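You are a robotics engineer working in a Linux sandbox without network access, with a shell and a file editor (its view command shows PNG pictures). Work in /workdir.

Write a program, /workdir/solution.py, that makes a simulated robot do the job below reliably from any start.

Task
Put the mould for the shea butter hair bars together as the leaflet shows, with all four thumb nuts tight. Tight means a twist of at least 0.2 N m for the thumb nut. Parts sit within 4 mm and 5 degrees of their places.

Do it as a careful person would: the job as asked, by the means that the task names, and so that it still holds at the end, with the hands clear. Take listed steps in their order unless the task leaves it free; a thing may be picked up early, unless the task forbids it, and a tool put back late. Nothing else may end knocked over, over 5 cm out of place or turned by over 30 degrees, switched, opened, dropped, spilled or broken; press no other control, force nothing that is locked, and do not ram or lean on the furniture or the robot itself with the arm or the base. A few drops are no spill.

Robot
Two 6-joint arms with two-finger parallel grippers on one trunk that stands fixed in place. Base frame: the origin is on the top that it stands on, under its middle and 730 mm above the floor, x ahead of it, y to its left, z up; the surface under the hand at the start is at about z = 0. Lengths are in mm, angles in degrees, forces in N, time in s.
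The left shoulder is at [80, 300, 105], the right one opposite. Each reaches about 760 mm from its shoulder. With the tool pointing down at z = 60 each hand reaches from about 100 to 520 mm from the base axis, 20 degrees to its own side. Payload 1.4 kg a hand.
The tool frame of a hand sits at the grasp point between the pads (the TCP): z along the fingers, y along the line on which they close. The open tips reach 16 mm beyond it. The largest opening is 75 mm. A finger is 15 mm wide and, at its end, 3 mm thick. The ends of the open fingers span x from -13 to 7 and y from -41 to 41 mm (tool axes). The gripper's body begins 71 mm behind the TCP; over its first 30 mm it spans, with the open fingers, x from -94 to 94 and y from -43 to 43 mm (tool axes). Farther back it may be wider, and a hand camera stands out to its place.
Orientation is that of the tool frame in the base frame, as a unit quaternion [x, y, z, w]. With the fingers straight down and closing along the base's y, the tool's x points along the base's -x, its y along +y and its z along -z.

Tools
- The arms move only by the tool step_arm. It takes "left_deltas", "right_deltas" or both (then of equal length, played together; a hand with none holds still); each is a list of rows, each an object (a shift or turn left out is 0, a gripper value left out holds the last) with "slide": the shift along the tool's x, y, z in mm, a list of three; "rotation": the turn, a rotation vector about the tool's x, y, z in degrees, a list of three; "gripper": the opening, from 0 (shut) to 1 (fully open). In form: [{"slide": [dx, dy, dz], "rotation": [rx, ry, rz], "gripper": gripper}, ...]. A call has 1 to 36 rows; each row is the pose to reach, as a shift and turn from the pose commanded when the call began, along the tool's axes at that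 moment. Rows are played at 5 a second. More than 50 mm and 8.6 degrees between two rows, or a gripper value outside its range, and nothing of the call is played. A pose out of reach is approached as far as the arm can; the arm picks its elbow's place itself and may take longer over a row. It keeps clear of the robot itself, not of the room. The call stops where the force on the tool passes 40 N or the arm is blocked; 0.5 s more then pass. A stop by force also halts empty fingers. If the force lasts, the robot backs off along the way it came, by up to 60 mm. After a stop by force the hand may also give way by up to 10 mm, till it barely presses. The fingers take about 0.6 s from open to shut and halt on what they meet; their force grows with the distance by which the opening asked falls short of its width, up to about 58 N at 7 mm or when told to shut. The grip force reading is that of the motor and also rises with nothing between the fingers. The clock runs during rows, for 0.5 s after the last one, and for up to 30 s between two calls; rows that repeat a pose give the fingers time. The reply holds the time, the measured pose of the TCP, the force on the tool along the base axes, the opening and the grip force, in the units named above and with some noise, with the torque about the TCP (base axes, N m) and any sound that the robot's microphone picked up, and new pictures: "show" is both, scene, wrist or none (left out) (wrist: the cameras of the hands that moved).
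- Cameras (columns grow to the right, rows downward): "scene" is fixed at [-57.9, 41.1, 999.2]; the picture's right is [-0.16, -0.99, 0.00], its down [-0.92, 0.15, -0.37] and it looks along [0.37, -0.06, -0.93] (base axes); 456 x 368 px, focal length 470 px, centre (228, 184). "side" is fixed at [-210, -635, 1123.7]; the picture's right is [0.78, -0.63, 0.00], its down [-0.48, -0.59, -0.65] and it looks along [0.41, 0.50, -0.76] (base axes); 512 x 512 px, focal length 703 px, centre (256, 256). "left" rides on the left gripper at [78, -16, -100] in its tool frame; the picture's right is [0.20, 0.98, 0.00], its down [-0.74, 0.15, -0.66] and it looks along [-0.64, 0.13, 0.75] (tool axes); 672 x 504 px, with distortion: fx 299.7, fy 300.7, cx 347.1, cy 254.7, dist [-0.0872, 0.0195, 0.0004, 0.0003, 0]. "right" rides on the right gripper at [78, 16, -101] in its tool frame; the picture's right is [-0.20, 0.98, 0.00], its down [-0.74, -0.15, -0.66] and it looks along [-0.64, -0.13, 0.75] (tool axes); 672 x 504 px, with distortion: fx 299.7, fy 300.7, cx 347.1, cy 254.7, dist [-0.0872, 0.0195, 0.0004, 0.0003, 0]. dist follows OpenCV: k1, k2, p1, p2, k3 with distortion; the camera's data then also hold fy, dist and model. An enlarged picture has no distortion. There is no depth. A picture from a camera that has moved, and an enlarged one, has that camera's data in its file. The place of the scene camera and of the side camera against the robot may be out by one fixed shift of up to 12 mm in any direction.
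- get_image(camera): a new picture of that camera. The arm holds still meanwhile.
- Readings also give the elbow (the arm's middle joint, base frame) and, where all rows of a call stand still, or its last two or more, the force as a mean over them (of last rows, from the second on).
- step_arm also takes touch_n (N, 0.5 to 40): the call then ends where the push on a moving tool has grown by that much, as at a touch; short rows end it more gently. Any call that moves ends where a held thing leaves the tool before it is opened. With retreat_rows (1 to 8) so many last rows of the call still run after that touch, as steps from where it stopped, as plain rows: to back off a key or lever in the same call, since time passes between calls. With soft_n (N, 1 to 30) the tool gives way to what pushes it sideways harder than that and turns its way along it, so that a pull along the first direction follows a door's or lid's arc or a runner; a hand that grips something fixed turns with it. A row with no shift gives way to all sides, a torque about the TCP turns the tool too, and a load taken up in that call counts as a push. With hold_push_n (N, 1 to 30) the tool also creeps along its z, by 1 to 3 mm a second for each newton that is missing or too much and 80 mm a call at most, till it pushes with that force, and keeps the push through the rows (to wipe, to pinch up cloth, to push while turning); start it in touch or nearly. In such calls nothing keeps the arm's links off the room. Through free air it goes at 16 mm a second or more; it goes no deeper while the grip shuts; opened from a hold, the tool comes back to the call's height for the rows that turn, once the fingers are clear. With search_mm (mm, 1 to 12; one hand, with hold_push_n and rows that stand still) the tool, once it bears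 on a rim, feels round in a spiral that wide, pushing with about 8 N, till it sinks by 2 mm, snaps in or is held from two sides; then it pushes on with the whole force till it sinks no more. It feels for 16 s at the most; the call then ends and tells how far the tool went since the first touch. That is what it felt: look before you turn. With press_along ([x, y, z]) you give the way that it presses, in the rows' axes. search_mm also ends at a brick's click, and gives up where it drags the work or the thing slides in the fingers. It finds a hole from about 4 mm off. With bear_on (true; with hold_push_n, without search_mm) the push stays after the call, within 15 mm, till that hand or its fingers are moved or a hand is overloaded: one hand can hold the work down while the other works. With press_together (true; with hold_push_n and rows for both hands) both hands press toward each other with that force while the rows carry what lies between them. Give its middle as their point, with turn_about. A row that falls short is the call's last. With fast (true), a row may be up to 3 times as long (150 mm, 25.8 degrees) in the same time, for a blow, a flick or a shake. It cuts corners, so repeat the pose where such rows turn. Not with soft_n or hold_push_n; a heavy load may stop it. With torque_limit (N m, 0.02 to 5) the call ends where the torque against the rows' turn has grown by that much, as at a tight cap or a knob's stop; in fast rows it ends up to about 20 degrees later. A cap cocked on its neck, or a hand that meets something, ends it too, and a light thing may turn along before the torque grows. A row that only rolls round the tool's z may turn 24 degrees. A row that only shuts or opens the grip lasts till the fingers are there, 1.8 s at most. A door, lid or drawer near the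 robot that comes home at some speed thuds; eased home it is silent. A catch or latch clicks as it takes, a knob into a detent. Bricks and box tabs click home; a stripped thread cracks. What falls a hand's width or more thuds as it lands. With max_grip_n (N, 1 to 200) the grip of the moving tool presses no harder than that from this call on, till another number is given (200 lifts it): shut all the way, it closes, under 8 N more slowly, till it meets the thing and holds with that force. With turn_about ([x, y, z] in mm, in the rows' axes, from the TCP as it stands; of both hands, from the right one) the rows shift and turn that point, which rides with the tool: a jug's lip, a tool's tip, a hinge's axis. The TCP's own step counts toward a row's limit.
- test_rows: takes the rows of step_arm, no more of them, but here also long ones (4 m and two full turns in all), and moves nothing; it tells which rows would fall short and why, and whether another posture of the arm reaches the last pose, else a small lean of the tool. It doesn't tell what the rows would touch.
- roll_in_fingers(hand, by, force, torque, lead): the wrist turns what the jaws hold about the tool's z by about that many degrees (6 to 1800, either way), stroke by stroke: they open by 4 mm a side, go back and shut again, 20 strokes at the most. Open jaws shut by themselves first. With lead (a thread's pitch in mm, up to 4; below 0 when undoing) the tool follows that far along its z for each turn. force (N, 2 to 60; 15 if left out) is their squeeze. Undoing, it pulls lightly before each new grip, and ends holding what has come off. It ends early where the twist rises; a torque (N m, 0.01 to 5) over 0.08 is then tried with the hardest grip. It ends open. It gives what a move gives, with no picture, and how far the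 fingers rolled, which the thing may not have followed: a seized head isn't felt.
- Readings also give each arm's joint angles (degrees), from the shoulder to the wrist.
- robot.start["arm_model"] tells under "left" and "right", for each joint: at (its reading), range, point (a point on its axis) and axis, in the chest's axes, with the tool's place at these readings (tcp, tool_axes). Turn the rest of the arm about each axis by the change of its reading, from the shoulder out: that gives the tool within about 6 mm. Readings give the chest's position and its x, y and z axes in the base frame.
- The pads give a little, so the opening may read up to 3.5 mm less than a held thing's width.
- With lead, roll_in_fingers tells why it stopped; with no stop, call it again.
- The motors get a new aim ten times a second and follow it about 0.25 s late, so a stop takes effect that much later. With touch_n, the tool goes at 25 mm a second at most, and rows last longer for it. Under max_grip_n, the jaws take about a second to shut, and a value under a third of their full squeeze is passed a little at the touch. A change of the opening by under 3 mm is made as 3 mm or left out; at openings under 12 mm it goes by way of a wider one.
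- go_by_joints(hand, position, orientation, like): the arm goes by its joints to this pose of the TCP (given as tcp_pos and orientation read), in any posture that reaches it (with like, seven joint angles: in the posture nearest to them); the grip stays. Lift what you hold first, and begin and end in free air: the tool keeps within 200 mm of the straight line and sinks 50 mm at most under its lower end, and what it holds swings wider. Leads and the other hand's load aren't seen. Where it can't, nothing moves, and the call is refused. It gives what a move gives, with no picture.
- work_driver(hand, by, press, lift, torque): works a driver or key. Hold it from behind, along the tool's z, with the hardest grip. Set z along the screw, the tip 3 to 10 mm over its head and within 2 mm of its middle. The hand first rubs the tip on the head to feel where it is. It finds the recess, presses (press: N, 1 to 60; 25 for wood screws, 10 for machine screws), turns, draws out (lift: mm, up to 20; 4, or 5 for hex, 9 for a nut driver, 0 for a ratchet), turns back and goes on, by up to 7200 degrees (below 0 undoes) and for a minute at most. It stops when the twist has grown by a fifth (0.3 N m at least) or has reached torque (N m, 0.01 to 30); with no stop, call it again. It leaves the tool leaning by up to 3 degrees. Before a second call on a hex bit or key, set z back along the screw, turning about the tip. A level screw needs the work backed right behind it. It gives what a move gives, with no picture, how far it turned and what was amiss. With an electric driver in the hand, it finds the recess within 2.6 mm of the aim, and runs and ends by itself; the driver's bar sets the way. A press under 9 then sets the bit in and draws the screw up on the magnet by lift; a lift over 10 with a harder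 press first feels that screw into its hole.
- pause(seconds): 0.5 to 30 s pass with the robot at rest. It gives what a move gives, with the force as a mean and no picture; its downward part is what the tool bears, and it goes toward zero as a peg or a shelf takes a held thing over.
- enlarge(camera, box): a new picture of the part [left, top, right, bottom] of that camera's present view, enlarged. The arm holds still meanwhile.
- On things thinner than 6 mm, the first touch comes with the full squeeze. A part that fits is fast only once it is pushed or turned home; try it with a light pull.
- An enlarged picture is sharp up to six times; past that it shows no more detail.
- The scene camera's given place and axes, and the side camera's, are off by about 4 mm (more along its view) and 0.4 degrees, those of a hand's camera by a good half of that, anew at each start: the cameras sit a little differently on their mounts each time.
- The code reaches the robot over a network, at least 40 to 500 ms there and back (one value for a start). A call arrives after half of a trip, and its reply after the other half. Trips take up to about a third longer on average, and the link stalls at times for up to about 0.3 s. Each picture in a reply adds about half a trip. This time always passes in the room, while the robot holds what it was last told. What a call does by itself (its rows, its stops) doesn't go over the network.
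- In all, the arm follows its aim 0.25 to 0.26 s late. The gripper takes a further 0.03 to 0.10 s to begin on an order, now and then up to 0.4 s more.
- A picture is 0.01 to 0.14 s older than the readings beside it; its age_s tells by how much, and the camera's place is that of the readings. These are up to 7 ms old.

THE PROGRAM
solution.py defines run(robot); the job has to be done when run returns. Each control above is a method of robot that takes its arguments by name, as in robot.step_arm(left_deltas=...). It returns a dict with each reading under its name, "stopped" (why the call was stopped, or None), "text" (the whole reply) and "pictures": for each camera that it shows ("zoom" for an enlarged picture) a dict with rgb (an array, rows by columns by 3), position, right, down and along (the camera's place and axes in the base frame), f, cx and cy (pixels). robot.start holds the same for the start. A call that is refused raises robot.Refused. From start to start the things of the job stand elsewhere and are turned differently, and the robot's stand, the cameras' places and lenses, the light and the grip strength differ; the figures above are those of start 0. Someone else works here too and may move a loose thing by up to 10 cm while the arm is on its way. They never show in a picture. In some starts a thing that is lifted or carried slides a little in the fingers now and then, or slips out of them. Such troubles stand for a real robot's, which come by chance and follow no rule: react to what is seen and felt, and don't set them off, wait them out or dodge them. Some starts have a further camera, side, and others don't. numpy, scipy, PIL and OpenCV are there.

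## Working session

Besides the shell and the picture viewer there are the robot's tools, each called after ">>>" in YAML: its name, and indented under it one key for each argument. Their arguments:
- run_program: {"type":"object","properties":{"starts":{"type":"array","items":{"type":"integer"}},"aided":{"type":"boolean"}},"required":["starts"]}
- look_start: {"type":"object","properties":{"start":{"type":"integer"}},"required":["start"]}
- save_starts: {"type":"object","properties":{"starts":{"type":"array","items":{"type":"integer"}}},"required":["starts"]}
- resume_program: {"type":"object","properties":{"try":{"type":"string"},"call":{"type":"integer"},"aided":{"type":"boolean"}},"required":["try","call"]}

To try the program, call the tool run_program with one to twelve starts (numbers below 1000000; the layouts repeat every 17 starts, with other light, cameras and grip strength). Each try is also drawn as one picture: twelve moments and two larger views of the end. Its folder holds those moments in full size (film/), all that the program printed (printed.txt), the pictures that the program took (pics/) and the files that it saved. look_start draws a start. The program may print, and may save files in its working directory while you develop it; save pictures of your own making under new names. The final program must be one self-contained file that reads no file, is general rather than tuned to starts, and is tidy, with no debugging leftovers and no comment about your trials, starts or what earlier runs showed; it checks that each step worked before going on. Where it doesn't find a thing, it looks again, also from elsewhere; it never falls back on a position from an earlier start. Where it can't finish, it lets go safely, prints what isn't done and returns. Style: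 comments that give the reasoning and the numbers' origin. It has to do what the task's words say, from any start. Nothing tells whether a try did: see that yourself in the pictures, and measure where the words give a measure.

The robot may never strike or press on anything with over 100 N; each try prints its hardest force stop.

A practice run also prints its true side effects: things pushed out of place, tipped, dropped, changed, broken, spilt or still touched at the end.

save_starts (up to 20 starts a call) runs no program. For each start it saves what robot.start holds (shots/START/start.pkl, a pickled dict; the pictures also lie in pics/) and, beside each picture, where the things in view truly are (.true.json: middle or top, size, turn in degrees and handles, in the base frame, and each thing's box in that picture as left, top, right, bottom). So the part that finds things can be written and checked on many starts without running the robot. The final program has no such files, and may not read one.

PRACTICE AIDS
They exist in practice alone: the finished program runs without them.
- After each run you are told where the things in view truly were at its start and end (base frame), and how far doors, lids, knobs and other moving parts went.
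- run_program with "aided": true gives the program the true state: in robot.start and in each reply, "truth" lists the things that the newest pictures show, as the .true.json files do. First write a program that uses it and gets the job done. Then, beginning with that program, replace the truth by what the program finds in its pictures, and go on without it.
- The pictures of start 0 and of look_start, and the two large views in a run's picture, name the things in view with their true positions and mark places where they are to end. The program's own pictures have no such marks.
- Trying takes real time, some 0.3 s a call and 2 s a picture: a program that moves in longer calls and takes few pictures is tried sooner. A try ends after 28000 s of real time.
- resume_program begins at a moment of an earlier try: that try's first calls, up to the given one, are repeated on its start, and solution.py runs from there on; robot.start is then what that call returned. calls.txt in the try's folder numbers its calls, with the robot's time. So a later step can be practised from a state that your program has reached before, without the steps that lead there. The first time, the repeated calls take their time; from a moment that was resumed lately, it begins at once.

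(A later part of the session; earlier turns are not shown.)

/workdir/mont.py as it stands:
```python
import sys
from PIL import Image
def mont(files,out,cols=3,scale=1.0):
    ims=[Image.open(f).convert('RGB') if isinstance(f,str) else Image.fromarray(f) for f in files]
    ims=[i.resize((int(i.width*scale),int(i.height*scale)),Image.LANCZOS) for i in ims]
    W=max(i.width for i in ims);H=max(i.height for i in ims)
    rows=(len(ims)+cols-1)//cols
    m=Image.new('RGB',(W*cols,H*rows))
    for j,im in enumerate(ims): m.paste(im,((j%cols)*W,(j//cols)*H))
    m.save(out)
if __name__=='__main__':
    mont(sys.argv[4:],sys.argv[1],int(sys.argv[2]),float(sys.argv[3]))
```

View /workdir/v/m.png

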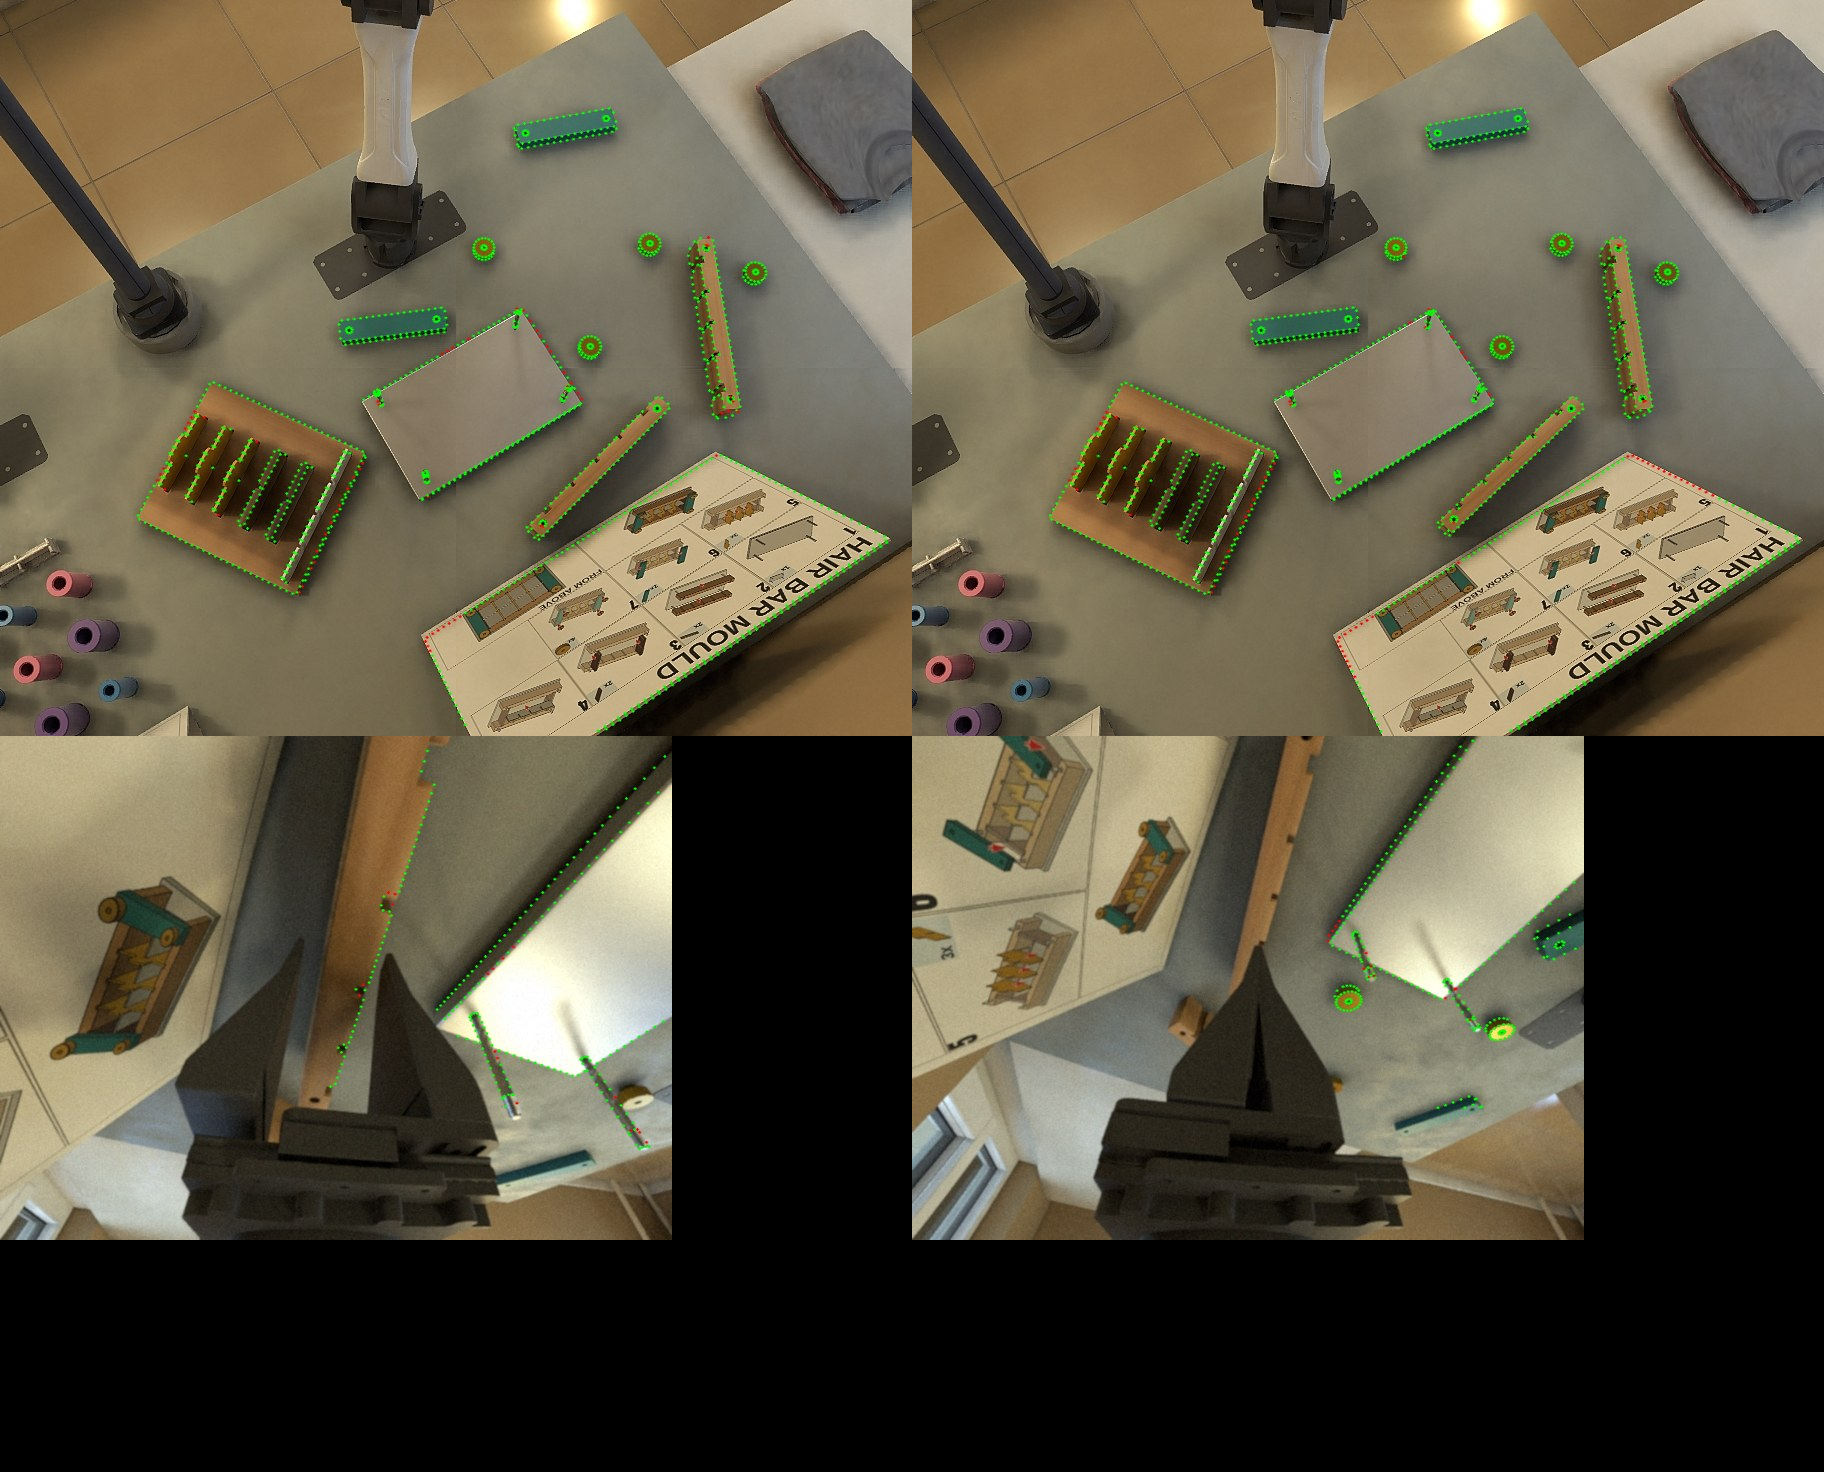

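```bash
cd /workdir; grep -n "TROUBLE\|HOPELESS" runs/016_start111/log.txt | cut -c1-200; awk '/CHECKPOINT long/{f=1} f' runs/016_start111/log.txt | head -60 | cut -c1-220
```

```text
48:  49  123.0 TROUBLE the wall is not where it was
240: 231  479.4 TROUBLE the long does not sit in its place
242: 232  483.1 TROUBLE no hand can bring the long to its place
244: 232  483.1 TROUBLE no hand can bring the long to its place
246: 232  483.1 TROUBLE no hand can bring the long to its place
248: 232  483.1 TROUBLE no hand can bring the long to its place
250: 232  483.1 TROUBLE no hand can bring the long to its place
252: 232  483.1 TROUBLE no hand can bring the long to its place
254: 232  483.1 TROUBLE no hand can bring the long to its place
256: 232  483.1 TROUBLE no hand can bring the long to its place
258: 232  483.1 TROUBLE no hand can bring the long to its place
260: 232  483.1 HOPELESS too many troubles with the long divider
 201  425.5 CHECKPOINT long ['341316', '231636'] 598
 201  425.5 plan long left cost 2.7 spot 0 margin 6 grasp [-24.7   0.   45. ] [ 0.2  0.  -1. ]
 202  425.5   view right bl70/99/100 ba34/87/78 cr24/97/93 cr21/100/99 cr16/96/100 en13/66/93 lo32/91/99 wa29/66/100 wa12/100/90 ba15/96/99 ba9/69/44 nu12/99/83 nu12/95/79
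 205  434.5   view left bl66/100/100 cr42/99/100 cr49/99/100 cr50/100/100 lo73/85/100
 207  437.9   view left bl97/99/100 cr19/93/100 cr60/96/99 cr64/99/100 lo96/82/100
 207  437.9 near [ 0.4 -0.4 -5. ] [-0.  -0.2  0.1]
 209  441.9   view left bl99/93/100 cr10/74/100 cr46/93/100 cr73/99/100 lo109/90/100
 209  441.9 at grasp [ 0.2  0.4 -1.6] [ 0.3  0.2 -0. ]
 214  454.3 in hand 0.8 mm 0.2 deg, match 0.82
 215  454.3   view watch ba134/92/63 en44/96/99 en46/97/89 lo68/95/98 wa124/98/100 wa49/97/100
 215  454.3   view own ba27/94/91 en29/96/86 en39/98/98 lo67/81/100 wa107/87/100 wa85/94/95
 215  454.3 line up [-9.2 -0.2 -0.2] [-1.2 -9.3 -0.2] height 62.9 worst 9.51 leeway 14.3
 217  458.7 in hand 0.5 mm 0.5 deg, match 0.88
 218  458.7   view watch ba134/94/61 en44/100/96 en38/100/83 lo65/86/100 wa128/97/100 wa49/96/100
 218  458.7   view own ba34/82/81 en14/86/85 en68/94/62 lo67/87/100 wa134/91/100 wa132/98/99
 218  458.7 line up [ 0.7 -0.5 -0. ] [ 0.3  0.1 -0. ] height 6.8 worst 0.92 leeway 14.1
 219  463.1 nudge [-0.15, -0.12, -0.02] left [0.08, 0.02, -0.03, 0.21, 0.07, 0.08] trail [[1.11, -0.7, -0.21, -1.03], [1.32, 0.55, -0.02, -0.27], [1.14, 0.01, -0.01, -0.0]]
 220  463.1 in hand 0.2 mm 0.1 deg, match 0.87
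 221  463.1   view watch ba134/92/60 en44/96/98 en37/100/85 lo65/85/100 wa129/97/98 wa49/95/100
 221  463.1   view own ba35/77/80 en15/99/82 en68/99/70 lo67/86/100 wa133/92/100 wa131/97/99
 221  463.1 line up [-0.8  0.1 -0. ] [0.4 0.5 0. ] height 6.8 worst 0.90 leeway 14.1
 223  467.5 in hand 1.3 mm 0.9 deg, match 0.85
 224  467.5   view watch ba134/92/57 en44/96/96 en36/97/82 lo60/91/100 wa126/98/100 wa49/96/100
 224  467.5   view own ba42/85/82 en9/100/88 en72/93/64 lo64/84/100 wa143/92/95 wa143/97/98
 224  467.5 dipped -7.2 [-0.1 -0.9 37.4]
 226  473.2 in hand 0.2 mm 0.3 deg, match 0.88
 227  473.2   view watch ba132/88/56 en44/100/99 en18/94/74 lo31/92/100 wa122/97/99 wa49/98/100
 227  473.2   view own ba51/89/78 en3/100/100 en99/86/67 lo39/87/83 wa168/98/97 wa151/98/99
 227  473.2 lowered [ 0.9 -0.4  0.1] 0.2
 231  479.4   view watch ba134/96/52 en44/100/98 en26/93/80 lo45/88/100 wa124/98/100 wa49/96/100
 231  479.4   view own ba31/81/85 en12/93/78 en77/92/64 lo120/91/99 wa129/95/95 wa130/96/99
 231  479.4 placed [ 0.3 -3.   0.4] [-0.1  0.1  0.2] match 0.91
 231  479.4 TROUBLE the long does not sit in its place
 231  479.4 CHECKPOINT long ['341316', '231640'] 686
 232  483.1 TROUBLE no hand can bring the long to its place
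 232  483.1 CHECKPOINT long ['341316', '231640'] 688
 232  483.1 TROUBLE no hand can bring the long to its place
 232  483.1 CHECKPOINT long ['341316', '231640'] 688
 232  483.1 TROUBLE no hand can bring the long to its place
 232  483.1 CHECKPOINT long ['341316', '231640'] 688
 232  483.1 TROUBLE no hand can bring the long to its place
 232  483.1 CHECKPOINT long ['341316', '231640'] 688
 232  483.1 TROUBLE no hand can bring the long to its place
 232  483.1 CHECKPOINT long ['341316', '231640'] 688
 232  483.1 TROUBLE no hand can bring the long to its place
 232  483.1 CHECKPOINT long ['341316', '231640'] 688
 232  483.1 TROUBLE no hand can bring the long to its place
 232  483.1 CHECKPOINT long ['341316', '231640'] 688
 232  483.1 TROUBLE no hand can bring the long to its place
 232  483.1 CHECKPOINT long ['341316', '231640'] 688
 232  483.1 TROUBLE no hand can bring the long to its place
 232  483.1 CHECKPOINT long ['341316', '231640'] 688
 232  483.1 HOPELESS too many troubles with the long divider
```

```bash
cd /workdir; grep -h "placed" runs/016_start1*/log.txt | awk '{$1="";$2="";print}' | head -70 | cut -c1-100 | paste - - ; grep -n "TROUBLE\|HOPELESS" runs/016_start106/log.txt | cut -c1-200
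```

```text
  placed [0.6 0.3 0.2] [-0.4 -0.1 -0.1] match 1.00	  placed [-0. -0.7 0.3] [ 0.2 -0. 0. ] match 0.99
  placed [ 2.5 -0.6 -0.1] [ 0.1 -0.2 0.1] match 0.99	  placed [-2.1 -0.3 0.1] [-0.2 -0.1 -0.1] match 0.94
  placed [-0.2 -2.9 0.3] [ 0.4 0.1 -0.1] match 0.91	  placed [1.1 0.1 0.2] [-0.1 -0. -0.1] match 0.94
  placed [ 1.1 -0.1 0. ] [0. 0.1 0.1] match 1.00	  placed [1.2 0.1 0.1] [-0. 0. -0.2] match 0.96
  placed [-0. -0. 0.] [-0.1 0.1 0.3] match 1.00	  placed [0.2 0.4 0.3] [-0.1 0.1 -0.2] match 0.97
  placed [-0.1 -0.6 0.3] [0.1 0. 0.1] match 0.98	  placed [0.2 0.1 0.2] [-0.1 -0.1 0.1] match 0.98
  placed [-0.4 0.3 0. ] [0. 0.1 0.1] match 0.98	  placed [ 1. -1.3 -0. ] [-0.8 -0.2 -0.2] match 0.95
  placed [0.7 2. 0.3] [-0. 0.3 -0. ] match 0.89	  placed [-1.3 0. 0.3] [0.1 0. 0.1] match 0.99
  placed [-2. 0.4 0.2] [ 0.3 -0. 0. ] match 1.00	  placed [-1.3 0.5 0.4] [ 0.2 0. -0. ] match 1.00
  placed [0.1 0.6 0.3] [-0.4 0. -0.3] match 0.95	  placed [-0.8 0.6 -0.1] [ 0.2 -0. 0.4] match 0.94
  placed [-0.8 0.1 -0. ] [-0.2 -0.1 -0.1] match 1.00	  placed [0.5 0.4 0.2] [ 0.2 -0. -0.1] match 0.97
  placed [ 0.6 1.2 -0.2] [ 0. -0.1 -0.1] match 0.89	  placed [-0.3 -0.8 -0.2] [ 0.1 -0. -0.1] match 0.84
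  placed [0.2 0.7 0.2] [-0.8 -0. -0.1] match 0.88	  placed [-1. -0.2 0.2] [-0.1 -0. -0. ] match 0.92
  placed [-0.9 -0.6 0.2] [-0. -0.1 -0. ] match 0.95	  placed [-1.7 -1.5 0.2] [-0.1 -0.2 -0. ] match 0.96
  placed [-0.2 -0. -0. ] [-0. 0.2 0.1] match 0.97	  placed [ 0.9 0.8 -0. ] [-0.2 0.1 -0.1] match 0.93
  placed [-0.1 -0.9 0.2] [0. 0. 0.] match 1.00	  placed [0.4 0.9 0.4] [ 0.1 -0.1 -0. ] match 0.88
  placed [ 1.3 -0.4 -0.2] [ 0.5 -0.1 0. ] match 0.88	  placed [-1.8 -0.4 0.1] [0.2 0. 0. ] match 0.98
  placed [-0.5 -1. 0.1] [ 0.1 -0. 0.2] match 0.96	  placed [-1.3 -0.3 0.3] [ 0.1 -0.1 -0.1] match 0.97
  placed [-1.8 0.6 0.6] [ 0.1 -0.2 0. ] match 1.00	  placed [-0.9 0.1 0.3] [ 0.1 -0. -0.1] match 0.98
  placed [-0.8 -0. -0. ] [ 0.1 -0. -0.2] match 0.92	  placed [-0.8 -0.4 0.1] [ 0.4 0.2 -0.1] match 0.96
  placed [-0.9 -0. 0.3] [-0.3 -0. -0.1] match 0.95	  placed [ 1.1 -0.1 0.3] [ 0. -0.1 0.1] match 0.95
  placed [1.2 0.7 0. ] [ 0.4 -0.1 0.3] match 0.97	  placed [ 0.6 -0.9 0.1] [0.1 0.2 0.2] match 0.89
  placed [-0.9 0.2 0.2] [-0.2 -0.1 -1. ] match 0.93	  placed [ 0. -1. 0.2] [-0. 0.1 -0. ] match 0.93
  placed [-1.8 -1.2 0.3] [-0.1 -0. 0.1] match 1.00	  placed [-1.4 -1.1 0.2] [0. 0.1 0. ] match 1.00
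  placed [ 0. 0.7 -0. ] [-0.3 0. 0.1] match 1.00	  placed [-0.7 0.6 0.1] [-0.2 0.1 -0.5] match 0.96
  placed [0.1 0.6 0.4] [-0.2 -0.2 0.1] match 1.00	  placed [ 0. -0.8 0.5] [0.1 0.1 0. ] match 0.93
  placed [-2.1 0.9 -0. ] [ 0.2 -0.2 0.1] match 0.90	  placed [ 1.9 -0.1 -0.3] [-0.2 -0.2 0.2] match 0.88
  placed [ 0.3 -3. 0.4] [-0.1 0.1 0.2] match 0.91	  placed [ 0.6 -0.7 0.7] [ 0.2 0. -0. ] match 0.98
  placed [-0.6 -0.1 0.4] [-0.1 -0. -0.5] match 0.98	  placed [-0.7 -0.3 0.1] [-0.1 0.2 0.6] match 1.00
  placed [1.8 0.5 0.2] [-0.5 -0.1 -0.2] match 0.97	  placed [-0.7 -1. 0.4] [-0.6 -0.2 0.6] match 0.96
  placed [-0.1 0.1 0.4] [ 0.1 -0.2 0.1] match 0.98	  placed [-0.2 -0.2 0.3] [-0.1 -0. 0.3] match 1.00
  placed [ 0.9 -0.2 -0. ] [-0.1 -0.2 1.1] match 0.96	  placed [-1.4 -0.2 0. ] [-0.1 -0.3 0.5] match 0.98
  placed [-1.1 0.1 0.3] [ 0. -0.2 0.3] match 0.90	  placed [1. 0.2 0.3] [-0. -0.2 0.6] match 0.96
  placed [ 1.6 -0.1 0.3] [-0. -0.1 0.5] match 0.90	  placed [-0.8 0.1 0.3] [-0.1 0. 0.3] match 0.99
  placed [ 0.4 -0.8 0.2] [ 0.2 -0.1 -0.1] match 1.00	  placed [-0.7 0.3 0. ] [-0.1 -0. 0.2] match 1.00
485: 485 1038.9 TROUBLE the nut does not show over the mould
501: 497 1068.0 TROUBLE the nut cannot be held straight over its place
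508: 503 1086.9 TROUBLE the left arm stopped: stopped in row 16 (left hand): the force on the tool passed its limit at 41 N (the readings are from after the stop); the commanded pose is now the measur
515: 509 1097.6 TROUBLE the left arm stopped: stopped in row 12 (left hand): the force on the tool passed its limit at 41 N (the readings are from after the stop); the commanded pose is now the measur
522: 515 1108.4 TROUBLE the left arm stopped: stopped in row 12 (left hand): the force on the tool passed its limit at 47 N (the readings are from after the stop); the commanded pose is now the measur
529: 521 1119.2 TROUBLE the left arm stopped: stopped in row 11 (left hand): the force on the tool passed its limit at 47 N (the readings are from after the stop); the commanded pose is now the measur
536: 527 1130.0 TROUBLE the left arm stopped: stopped in row 12 (left hand): the force on the tool passed its limit at 47 N (the readings are from after the stop); the commanded pose is now the measur
543: 533 1140.7 TROUBLE the left arm stopped: stopped in row 12 (left hand): the force on the tool passed its limit at 48 N (the readings are from after the stop); the commanded pose is now the measur
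550: 539 1151.5 TROUBLE the left arm stopped: stopped in row 12 (left hand): the force on the tool passed its limit at 46 N (the readings are from after the stop); the commanded pose is now the measur
557: 545 1162.3 TROUBLE the left arm stopped: stopped in row 12 (left hand): the force on the tool passed its limit at 47 N (the readings are from after the stop); the commanded pose is now the measur
564: 551 1173.1 TROUBLE the left arm stopped: stopped in row 12 (left hand): the force on the tool passed its limit at 47 N (the readings are from after the stop); the commanded pose is now the measur
571: 557 1184.1 TROUBLE the left arm stopped: stopped in row 12 (left hand): the force on the tool passed its limit at 48 N (the readings are from after the stop); the commanded pose is now the measur
578: 563 1195.2 TROUBLE the left arm stopped: stopped in row 13 (left hand): the force on the tool passed its limit at 44 N (the readings are from after the stop); the commanded pose is now the measur
585: 569 1206.0 TROUBLE the left arm stopped: stopped in row 12 (left hand): the force on the tool passed its limit at 45 N (the readings are from after the stop); the commanded pose is now the measur
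592: 575 1217.1 TROUBLE the left arm stopped: stopped in row 13 (left hand): the force on the tool passed its limit at 47 N (the readings are from after the stop); the commanded pose is now the measur
594: 575 1217.1 HOPELESS too many troubles with the thumb nut
```

```bash
cd /workdir; sed -n 440,515p runs/016_start106/log.txt | cut -c1-200
```

```text
 443  959.5 twist 0.31 lag [ 0.1  0.9 -1.3 -0.2 -0.3 -2.6] F [-3.6, 3.4, -3.2] M [-0.02, 0.13, 0.31] width 25.8 49.5
 444  960.9 twist 0.28 lag [ 0.1  0.9 -1.2 -0.2 -0.5 -2.4] F [-3.5, 3.7, -2.4] M [-0.03, 0.15, 0.28] width 25.5 49.7
 445  962.4 twist 0.17 lag [ 0.   0.9 -1.2 -0.2 -0.6 -2.3] F [-3.9, 4.5, -2.8] M [-0.04, 0.24, 0.17] width 25.5 50.0
 446  963.8 twist 0.16 lag [ 0.1  1.  -1.4 -0.  -0.6 -2.2] F [-2.2, 3.2, -2.8] M [0.11, 0.27, 0.16] width 25.2 49.9
 447  965.2 twist 0.13 lag [ 0.1  0.6 -0.9 -0.4 -0.8 -1.4] F [-3.5, 3.4, -3.4] M [-0.06, 0.1, 0.13] width 24.9 49.6
 448  966.7 twist 0.0 lag [ 0.1  0.9 -1.1 -0.1 -1.  -1.3] F [-1.0, 2.8, -3.1] M [0.08, 0.34, 0.0] width 24.6 50.1
 449  968.2 twist 0.03 lag [ 0.1  0.8 -1.1 -0.1 -1.1 -0.8] F [-1.7, 3.8, -1.9] M [0.08, 0.29, 0.03] width 24.3 49.5
 450  969.6 twist 0.14 lag [ 0.2  0.9 -1.1 -0.1 -1.1 -1.4] F [-3.2, 3.5, -1.8] M [-0.06, -0.04, 0.14] width 24.0 49.5
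 451  971.0 twist 0.3 lag [ 0.2  1.  -1.3 -0.1 -1.2 -2.3] F [-4.6, 4.7, -2.6] M [-0.02, 0.01, 0.3] width 24.0 50.2
 452  972.5 twist 0.38 lag [ 0.2  1.1 -1.3 -0.1 -1.2 -2.8] F [-4.2, 4.9, -3.9] M [-0.02, 0.08, 0.38] width 24.0 49.8
 453  973.9 twist 0.52 lag [ 0.3  1.2 -1.4 -0.1 -1.2 -3.7] F [-3.9, 3.1, -1.8] M [0.35, 0.14, 0.52] width 24.0 49.8
 454  975.3 twist 0.54 lag [ 0.3  1.1 -1.3 -0.2 -1.1 -3.9] F [-4.4, 3.4, -2.8] M [0.0, -0.09, 0.54] width 24.0 49.8
 458  980.0   view watch ba99/96/50 cr38/100/98 cr43/99/100 cr36/100/100 en15/61/41 lo2/100/100 wa42/99/100 wa27/100/98 ba45/89/100 ba115/95/99 nu63/96/100
 458  980.0   view own ba126/89/19 cr20/100/86 cr37/95/97 cr7/100/90 lo22/92/83 wa42/90/100 wa50/98/88 ba7/90/100 ba90/98/99 nu72/100/100
 458  980.0 nut done 0.1
 458  980.0 CHECKPOINT nut ['309368', '230616'] 1675
 459  980.0 test_rows -> every row is in reach
 459  980.0 plan nut left cost 2.4 spot 0 margin 6 grasp [-0.3 -2.  19. ] [ 0.  0. -1.]
 460  980.0   view right bl21/100/100 ba38/95/50 cr13/85/98 cr17/80/98 cr13/85/94 en6/83/31 wa16/100/100 wa8/99/96 ba18/99/99 ba54/95/99 nu9/73/55 nu30/98/98 nu9/86/84
 462  989.0   view left nu36/98/99 nu50/91/100 nu47/91/100
 464  993.9   view left nu35/100/99 nu75/100/100 nu66/100/68
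 464  993.9 near [-0.1  1.5 -1.5] [-0.3 -0.3 -0. ]
 466  997.7   view left nu16/100/100 nu83/100/100 nu75/100/71
 466  997.7 at grasp [ 1.  -0.2 -0.3] [-0.2 -0.3 -0. ]
 471 1011.4 in hand 1.9 mm 2.7 deg, match 1.00
 472 1011.4   view watch ba105/95/50 cr38/100/98 cr43/99/100 cr37/100/100 en16/68/38 lo2/100/100 wa53/99/98 wa27/100/95 ba63/92/100 ba115/95/100 nu63/100/100 nu26/100/77
 472 1011.4   view own ba14/75/33 cr5/100/100 cr19/99/100 en26/79/44 lo26/100/100 wa58/88/100 wa7/100/100 ba96/100/99 nu51/98/89
 472 1011.4 line up [-1.8  0.4 -0.1] [ 1.7 -9.  -0.1] height 30.7 worst 1.85 leeway 4.0
 474 1016.1 in hand 1.4 mm 1.4 deg, match 0.99
 475 1016.1   view watch ba105/94/50 cr38/100/98 cr43/99/100 cr37/100/100 en16/62/39 lo2/100/100 wa53/99/97 wa27/100/96 ba63/92/100 ba115/95/100 nu63/100/100 nu25/95/96
 475 1016.1   view own ba8/66/32 cr4/100/100 cr21/100/100 en32/76/57 lo16/98/100 wa63/88/95 wa7/100/100 ba101/99/100 nu51/99/88
 475 1016.1 line up [ 0.3 -0.3 -0. ] [-0.3 -0.3 -0.2] height 7.3 worst 0.37 leeway 4.3
 477 1021.9 in hand 2.2 mm 3.3 deg, match 0.99
 478 1021.9   view watch ba106/94/50 cr38/100/98 cr43/99/100 cr37/100/100 en16/62/39 lo2/100/100 wa53/100/96 wa27/100/95 ba62/93/99 ba115/95/99 nu63/97/100 nu26/100/93
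 478 1021.9   view own ba8/66/33 cr3/100/100 cr21/100/100 en30/96/67 lo18/100/100 wa67/89/100 wa5/100/100 ba101/96/99 nu51/100/85
 478 1021.9 dipped -1.4 [-0.9  0.6  6.3]
 481 1034.5 in hand 1.9 mm 2.5 deg, match 1.00
 482 1034.5   view watch ba103/96/50 cr38/100/98 cr43/99/100 cr37/100/99 en16/56/40 lo2/100/100 wa53/99/96 wa27/100/96 ba61/91/99 ba115/95/100 nu63/97/100 nu11/100/100
 482 1034.5   view own ba90/90/90 cr32/97/90 cr28/97/88 cr46/99/89 en10/61/44 lo21/100/80 wa17/100/100 wa89/99/93 ba141/97/100 ba30/99/99 nu51/100/49
 482 1034.5 turned [ 0.3 -1.3  6.5] lag [-0.2  0.7  0.6 -0.5 -0.2 -1.2]
 484 1038.9 in hand 0.0 mm 0.0 deg, match 1.00
 485 1038.9   view watch ba101/96/50 cr38/100/97 cr43/99/100 cr37/100/100 en16/56/38 lo2/100/100 wa53/99/97 wa27/100/96 ba61/93/99 ba115/97/100 nu63/97/100 nu11/100/100
 485 1038.9   view own ba90/88/88 cr32/100/89 cr30/100/86 cr44/99/89 en11/81/49 lo24/94/81 wa17/100/100 wa88/97/93 ba140/99/100 ba31/100/99 nu51/100/36
 485 1038.9   view watch ba102/95/50 cr38/100/97 cr43/99/100 cr37/100/100 en16/56/38 lo2/100/100 wa53/99/97 wa27/100/96 ba61/89/99 ba115/97/100 nu63/97/100 nu11/76/100
 485 1038.9   view own ba90/88/88 cr32/100/89 cr30/100/86 cr46/99/89 en10/76/48 lo21/93/81 wa17/100/100 wa89/97/93 ba140/99/100 ba31/93/99 nu51/100/36
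 485 1038.9 TROUBLE the nut does not show over the mould
 485 1038.9 CHECKPOINT nut ['309368', '231968'] 1776
 486 1038.9 in hand 0.3 mm 0.1 deg, match 1.00
 486 1038.9   view left bl6/77/78 ba90/92/91 cr32/100/89 cr30/100/91 cr44/99/88 en11/61/41 lo24/94/82 wa17/100/100 wa88/97/93 ba140/96/100 ba31/100/99 nu51/100/52
 493 1062.8 in hand 0.8 mm 4.5 deg, match 1.00
 494 1062.8   view watch ba113/40/58 cr38/76/93 cr43/82/100 cr37/75/94 en16/62/36 lo2/50/100 wa53/48/85 wa28/10/71 ba64/55/87 ba113/85/100 nu61/100/100 nu25/20/0
 494 1062.8   view own ba8/40/100 en23/4/2 lo6/0/100 wa29/17/60 ba91/53/27 nu51/100/99
 494 1062.8   view watch ba100/88/50 cr40/99/93 cr45/99/100 cr39/100/100 en16/68/55 lo2/100/100 wa52/99/97 wa44/98/92 ba59/89/100 ba110/97/99 nu63/100/100 nu25/95/97
 494 1062.8   view own ba8/75/100 cr56/99/100 en36/90/88 lo13/87/100 wa54/91/100 wa12/100/100 ba107/100/100 nu51/100/100
 494 1062.8 line up [-0.1  1.3 -0. ] [ 1.7 -0.6  3.8] height -1.5 worst 1.30 leeway -0.3
 496 1068.0 in hand 0.9 mm 1.5 deg, match 1.00
 497 1068.0   view watch ba102/97/50 cr40/99/93 cr45/99/100 cr39/100/100 en16/81/62 lo2/100/40 wa53/99/98 wa45/100/91 ba64/89/100 ba112/97/99 nu66/99/100 nu24/45/38
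 497 1068.0   view own ba8/33/100 cr49/71/100 en37/41/67 lo12/25/1 wa52/37/90 wa7/0/100 ba111/15/96 nu51/100/100
 497 1068.0   view watch ba102/97/50 cr40/99/93 cr45/99/100 cr39/100/100 en16/81/62 lo2/100/40 wa53/99/98 wa45/100/91 ba61/89/100 ba112/97/99 nu66/99/100 nu24/100/93
 497 1068.0   view own ba8/58/100 cr55/98/100 en36/92/90 lo13/99/100 wa54/93/100 wa10/100/100 ba107/99/100 nu51/100/100
 497 1068.0 line up [-0.3  0.6 -0. ] [1.1 0.  3.2] height -1.7 worst 0.69 leeway -2.6
 497 1068.0 TROUBLE the nut cannot be held straight over its place
 497 1068.0 CHECKPOINT nut ['309368', '224328'] 1876
 498 1068.0 in hand 0.9 mm 1.6 deg, match 1.00
 498 1068.0   view left ba8/58/100 cr55/98/100 en36/89/90 lo13/99/100 wa54/93/100 wa10/100/100 ba107/99/100 nu51/100/100
 502 1082.0 in hand 3.0 mm 8.7 deg, match 0.97
 502 1082.0   view left bl80/84/100 ba65/14/25 cr15/23/18 en2/50/100 lo11/43/1 wa34/10/51 wa16/28/26 ba26/10/24 ba15/45/0 nu25/37/22 nu51/97/100
 503 1086.9 step_arm -> left joints allow a turn about the tool's z of: [220.0, -40.0] | stops so far: 1, the hardest at 41 N | stopped in row 16 (left hand): the force on the tool passed its limit at
 503 1086.9 TROUBLE the left arm stopped: stopped in row 16 (left hand): the force on the tool passed its limit at 41 N (the readings are from after the stop); the commanded pose is now the measured o
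 503 1086.9 CHECKPOINT nut ['309368', '224328'] 1943
 505 1088.0 in hand 3.0 mm 0.1 deg, match 0.97
 505 1088.0   view left bl85/86/100 ba61/8/25 cr5/29/17 en1/0/100 lo10/22/40 wa34/32/33 wa12/53/0 ba24/10/0 ba2/50/100 nu50/97/100
 508 1093.5 in hand 0.9 mm 4.7 deg, match 0.93
 508 1093.5   view left bl81/85/100 ba73/12/20 cr1/0/100 cr5/41/33 en6/0/0 lo12/46/4 wa37/26/50 wa16/56/0 ba27/7/8 ba9/27/100 nu5/60/100 nu49/93/100
 509 1097.6 step_arm -> left joints allow a turn about the tool's z of: [220.0, -30.0] | stops so far: 2, the hardest at 41 N | stopped in row 12 (left hand): the force on the tool passed its limit at
 509 1097.6 TROUBLE the left arm stopped: stopped in row 12 (left hand): the force on the tool passed its limit at 41 N (the readings are from after the stop); the commanded pose is now the measured o
```

```bash
cd /workdir; grep -n "TROUBLE\|HOPELESS" runs/016_start104/log.txt | cut -c1-200; n=$(grep -n "did not get down" runs/016_start104/log.txt | head -1 | cut -d: -f1); sed -n $((n-14)),$((n+75))p runs/016_start104/log.txt | cut -c1-180
```

```text
388: 367  711.7 TROUBLE the fingers did not get down beside the nut
419: 395  766.7 TROUBLE the nut does not show over the mould
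429: 402  785.3 TROUBLE the nut cannot be held straight over its place
447: 420  827.4 TROUBLE the fingers did not get down beside the nut
734: 759 1629.7 TROUBLE the nut is not where it was
742: 769 1659.5 TROUBLE the nut is not where it was
750: 779 1689.8 TROUBLE the nut is not where it was
758: 789 1719.8 TROUBLE the nut is not where it was
766: 799 1749.5 TROUBLE the nut is not where it was
774: 809 1779.7 TROUBLE the nut is not where it was
782: 819 1809.8 TROUBLE the nut is not where it was
790: 829 1840.2 TROUBLE the nut is not where it was
792: 829 1840.2 HOPELESS too many troubles with the thumb nut
 354  687.1   view own ba47/92/100 cr46/100/88 cr52/99/97 cr43/99/97 en12/61/46 lo56/95/79 wa56/96/94 wa69/96/99 ba72/96/100 ba36/100/100
 354  687.1 lowered [-0.8  0.6  0.1] 0.2
 358  693.2   view watch ba131/95/59 cr22/100/99 cr23/100/98 cr20/100/99 en9/84/45 lo6/100/100 wa64/95/92 wa36/95/100 ba100/97/99 ba34/81/55
 358  693.2   view own ba46/95/9 cr45/100/83 cr48/99/97 cr48/86/94 en15/59/56 en22/100/100 lo60/99/84 wa59/96/86 wa69/93/99 ba75/93/100 ba42/100/100
 358  693.2 placed [-0.8  0.6 -0.1] [ 0.2 -0.   0.4] match 0.94
 358  693.2 CHECKPOINT nut ['301652', '194964'] 1064
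 359  693.2 test_rows -> every row is in reach
 359  693.2 plan nut left cost 2.7 spot 0 margin 6 grasp [-0.3 -2.  19. ] [ 0.  0. -1.]
 360  693.2   view right bl23/100/100 ba38/70/65 cr8/91/98 cr8/91/100 cr8/83/96 en2/100/25 wa21/77/96 wa10/100/89 ba32/94/98 ba12/67/60 nu5/47/0 nu12/100/76 nu12/95/63 nu2/0/0
 363  702.6   view left ba63/64/19 cr39/99/100 cr47/96/100 cr39/100/100 en17/50/46 lo68/97/69 wa78/96/89 wa78/98/96 ba41/100/100 nu50/95/100
 365  707.8   view left ba55/99/100 cr35/100/100 cr23/100/100 cr21/100/89 lo38/99/29 wa3/100/100 wa67/99/78 nu80/98/100
 365  707.8 near [0.  1.2 1.1] [-0.3  0.  -0.3]
 367  711.7   view left ba51/100/100 cr29/100/97 cr14/100/100 lo12/100/52 wa60/100/69 nu82/100/99
 367  711.7 at grasp [-0.2 -0.6 -6.2] [0.1 0.1 0.1]
 367  711.7 TROUBLE the fingers did not get down beside the nut
 367  711.7 CHECKPOINT nut ['301652', '213488'] 1089
 369  715.6 test_rows -> every row is in reach
 369  715.6 plan nut left cost 3.1 spot 0 margin 6 grasp [ 0.3 -2.  19. ] [-0.  0. -1.]
 370  715.6   view right bl23/100/100 ba38/70/64 cr13/100/100 cr13/80/98 cr13/100/95 en4/100/23 wa21/74/95 wa17/92/84 ba35/94/98 ba21/89/95 nu12/85/68 nu12/90/74 nu7/75/68 nu2/100/
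 372  719.3   view left ba89/90/2 cr45/97/98 cr25/98/100 cr49/100/98 en18/81/70 lo52/94/76 wa55/97/81 wa92/95/100 ba74/78/100 nu30/100/17 nu51/94/100
 374  724.4   view left ba65/89/100 cr32/100/91 cr27/100/100 cr35/99/83 en11/100/82 lo28/100/60 wa83/100/81 ba1/100/100 nu79/100/100
 374  724.4 near [1.5 1.2 1. ] [-0.2  0.2  0. ]
 376  728.1   view left ba57/96/100 cr24/100/85 cr17/100/100 cr22/100/66 lo10/100/100 wa73/100/83 nu85/99/98
 376  728.1 at grasp [0.1 0.6 0.9] [ 0.3 -0.3 -0. ]
 381  740.8 in hand 2.0 mm 2.1 deg, match 1.00
 382  740.8   view watch ba138/95/55 cr37/96/96 cr39/100/100 cr35/98/92 en14/92/57 lo6/100/100 wa67/93/95 wa62/100/99 ba98/98/100 ba65/79/99 nu29/100/99
 382  740.8   view own ba82/87/50 cr39/100/95 cr47/99/99 cr36/100/99 en14/14/56 lo17/100/86 wa76/96/89 wa58/100/93 ba129/97/100 ba55/84/99 nu54/100/95
 382  740.8 line up [ 8.9  0.7 -0.1] [  2.2 -11.9   0.3] height 28.4 worst 8.92 leeway 4.8
 384  745.1 in hand 1.1 mm 0.9 deg, match 1.00
 385  745.1   view watch ba138/96/62 cr37/96/94 cr39/97/99 cr35/98/93 en14/85/58 lo6/100/100 wa68/95/96 wa61/100/100 ba98/97/99 ba65/79/100 nu29/95/99
 385  745.1   view own ba80/94/100 cr45/99/88 cr51/100/88 cr38/100/92 en14/57/73 lo32/93/90 wa82/96/82 wa54/100/84 ba133/100/100 ba43/75/98 nu54/100/97
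 385  745.1 line up [-0.7 -0.6 -0. ] [-0.1 -0.2  0. ] height 7.2 worst 0.86 leeway 4.8
 387  750.5 in hand 2.0 mm 2.8 deg, match 1.00
 388  750.5   view watch ba136/96/59 cr37/96/96 cr39/100/99 cr35/98/97 en14/85/58 lo6/77/100 wa68/95/94 wa62/97/100 ba91/97/95 ba65/76/99 nu28/100/99
 388  750.5   view own ba80/93/100 cr46/99/85 cr55/100/88 cr41/99/95 en17/57/77 lo15/100/89 wa84/96/98 wa56/97/82 ba138/99/100 ba24/64/100 nu54/100/96
 388  750.5 dipped -1.8 [-0.4 -0.2  5.9]
 391  762.7 in hand 1.1 mm 1.4 deg, match 1.00
 392  762.7   view watch ba132/94/57 cr37/96/97 cr39/97/98 cr35/98/96 en14/57/54 lo6/55/100 wa68/94/92 wa63/97/97 ba92/98/99 ba65/79/99 nu6/100/100
 392  762.7   view own ba7/100/19 cr53/99/100 en34/88/47 lo39/99/100 wa16/100/99 wa53/95/98 ba101/98/100 nu54/97/72
 392  762.7 turned [-0.2 -0.6  5.1] lag [-0.1  0.3  0.7 -0.5 -0.3 -1. ]
 394  766.7 in hand 0.0 mm 0.0 deg, match 1.00
 395  766.7   view watch ba132/95/55 cr37/96/97 cr39/100/98 cr35/96/95 en14/57/56 lo4/100/100 wa69/92/98 wa64/94/99 ba94/97/99 ba65/76/99 nu6/100/100
 395  766.7   view own ba7/100/15 cr52/98/100 en34/85/38 lo40/99/100 wa16/100/91 wa52/99/92 ba98/98/98 nu54/100/43
 395  766.7   view watch ba132/95/55 cr37/96/97 cr39/100/99 cr35/96/94 en14/57/56 lo4/100/100 wa69/92/98 wa63/92/99 ba92/97/99 ba65/79/99 nu6/100/100
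 395  766.7   view own ba7/88/14 cr52/97/100 en34/75/35 lo40/99/100 wa16/100/90 wa52/99/93 ba97/99/100 nu54/100/43
 395  766.7 TROUBLE the nut does not show over the mould
 395  766.7 CHECKPOINT nut ['301652', '211008'] 1210
 396  766.7 in hand 1.3 mm 1.0 deg, match 1.00
 396  766.7   view left bl82/100/100 ba7/100/17 cr52/97/100 en34/87/43 lo40/99/100 wa16/100/99 wa53/97/94 ba98/96/100 nu54/100/72
 401  785.3 in hand 2.2 mm 3.9 deg, match 1.00
 402  785.3   view watch ba140/35/56 cr37/89/90 cr39/94/88 cr35/43/39 en14/99/0 lo8/48/100 wa68/25/87 wa64/45/43 ba98/23/85 ba66/30/95 nu30/0/0
 402  785.3   view own ba82/19/14 cr39/42/63 cr47/56/65 cr37/64/33 en14/14/7 lo30/56/0 wa78/25/0 wa71/52/20 ba133/35/11 ba55/11/21 nu54/100/97
 402  785.3   view watch ba142/93/73 cr37/97/95 cr39/95/100 cr35/97/92 en17/69/44 lo13/100/52 wa77/94/95 wa71/97/100 ba97/97/100 ba67/100/99 nu30/0/0
 402  785.3   view own ba71/63/50 cr41/99/94 cr48/99/90 cr37/100/83 en17/52/71 lo50/93/91 wa64/93/94 wa40/86/78 ba134/82/100 ba46/100/100 nu54/100/97
 402  785.3 line up [-21.3 -21.9  -0.1] [ 5.2 -9.7 -2.6] height 23.9 worst 30.50 leeway -6.2
 402  785.3 TROUBLE the nut cannot be held straight over its place
 402  785.3 CHECKPOINT nut ['301652', '220640'] 1281
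 403  785.3 in hand 0.2 mm 0.1 deg, match 0.99
 403  785.3   view left bl56/30/100 ba71/56/50 cr41/99/96 cr48/94/96 cr37/100/92 en17/48/66 lo50/86/91 wa69/92/93 wa39/83/71 ba134/81/100 ba46/100/100 nu5/61/38 nu54/99/98
 405  797.1 in hand 0.1 mm 0.1 deg, match 1.00
 405  797.1   view left bl8/76/100 ba93/31/100 cr17/34/45 en9/54/42 wa71/34/94 ba1/0/100 nu21/100/16 nu10/100/64
 407  802.6 in hand 0.0 mm 0.0 deg, match 1.00
 407  802.6   view left ba79/80/21 wa11/21/93 nu32/67/55 nu54/100/86
 411  811.1   view left ba89/74/34 wa46/22/88 ba3/25/100 ba8/31/100 nu30/72/56 nu74/97/100
 411  811.1 CHECKPOINT nut ['301652', '220640'] 1321
 412  811.1 test_rows -> every row is in reach
 412  811.1 plan nut left cost 2.7 spot 0 margin 6 grasp [-1.9 -0.7 19. ] [ 0.  0. -1.]
 413  811.1   view right bl23/100/100 ba41/57/75 cr13/95/98 cr13/90/97 cr12/88/97 en5/100/23 lo2/100/4 wa22/77/93 wa21/87/77 ba33/94/98 ba22/87/91 nu12/85/63 nu12/95/70 nu10/81/89
 416  818.8   view left ba87/84/100 cr22/100/100 cr23/100/99 cr9/99/100 en2/100/100 en12/70/50 lo53/97/85 wa56/93/88 wa90/94/95 ba15/100/99 ba6/100/100 nu15/100/18 nu49/93/100
 418  823.8   view left ba74/89/100 cr6/100/100 lo1/100/100 wa53/99/85 nu79/100/100
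 418  823.8 near [-1.4  0.1 -0.5] [0.3 0.1 0. ]
 420  827.4   view left ba73/89/100 cr1/100/100 wa40/99/86 nu81/100/100
 420  827.4 at grasp [ -0.5   0.6 -15.1] [0.5 0.5 0.4]
 420  827.4 TROUBLE the fingers did not get down beside the nut
 420  827.4 CHECKPOINT nut ['301652', '220640'] 1348
 424  846.0 test_rows -> every row is in reach
 424  846.0 plan nut left cost 2.7 spot 0 margin 6 grasp [ 1.  -1.7 19. ] [-0.  0. -1.]
 425  846.0   view right bl67/99/100 ba24/71/82 cr13/95/97 cr13/100/95 cr13/100/98 en4/100/21 wa7/100/94 wa19/66/99 ba30/100/97 ba17/100/96 nu12/95/69 nu12/95/55 nu12/80/70 nu12/10
 427  851.7   view left ba6/85/100 en6/60/100 wa6/100/99 ba34/100/100 nu21/100/84 nu4/100/100 nu52/87/99
 429  856.5   view left ba16/90/100 en9/92/100 wa49/98/100 ba64/98/100 nu77/96/100
 429  856.5 near [ 1.4  0.1 -0.6] [-0.   0.2 -0. ]
 431  860.0   view left ba10/94/100 en5/63/100 wa50/94/100 ba60/99/100 nu83/100/100
 431  860.0 at grasp [0.4 0.5 0.5] [ 0.3  0.1 -0. ]
 436  872.8 in hand 2.5 mm 2.3 deg, match 0.91
 437  872.8   view watch ba100/92/62 cr43/99/100 cr47/96/100 cr41/98/100 en16/93/56 lo8/85/22 wa30/97/96 wa68/92/99 ba102/91/100 ba66/96/100 nu11/100/95
 437  872.8   view own ba34/88/0 cr44/98/99 cr38/100/100 cr59/96/100 en20/80/100 en10/86/65 lo69/90/92 wa93/93/83 ba19/100/99 ba68/100/100 nu51/88/89
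 437  872.8 line up [-0.2  1.  -0. ] [ 7.7 -3.2  0.2] height 30.5 worst 1.02 leeway 4.5
 439  877.0 in hand 1.2 mm 0.2 deg, match 1.00
 440  877.0   view watch ba98/91/59 cr43/99/98 cr47/96/100 cr41/98/98 en17/77/60 lo8/76/23 wa31/97/96 wa66/92/98 ba102/94/100 ba64/99/100 nu11/76/96
 440  877.0   view own cr56/98/96 cr21/100/99 cr66/96/100 en23/99/100 en2/100/79 lo67/92/100 wa101/96/85 ba5/100/100 ba64/100/100 nu51/100/88
```

```bash
cd /workdir; python3 mont.py v/m.png 2 1.0 runs/016_start106/o0485.jpg runs/016_start106/o0485w.jpg runs/016_start106/o0478.jpg runs/016_start106/o0478w.jpg
```

```text
(no output)
```

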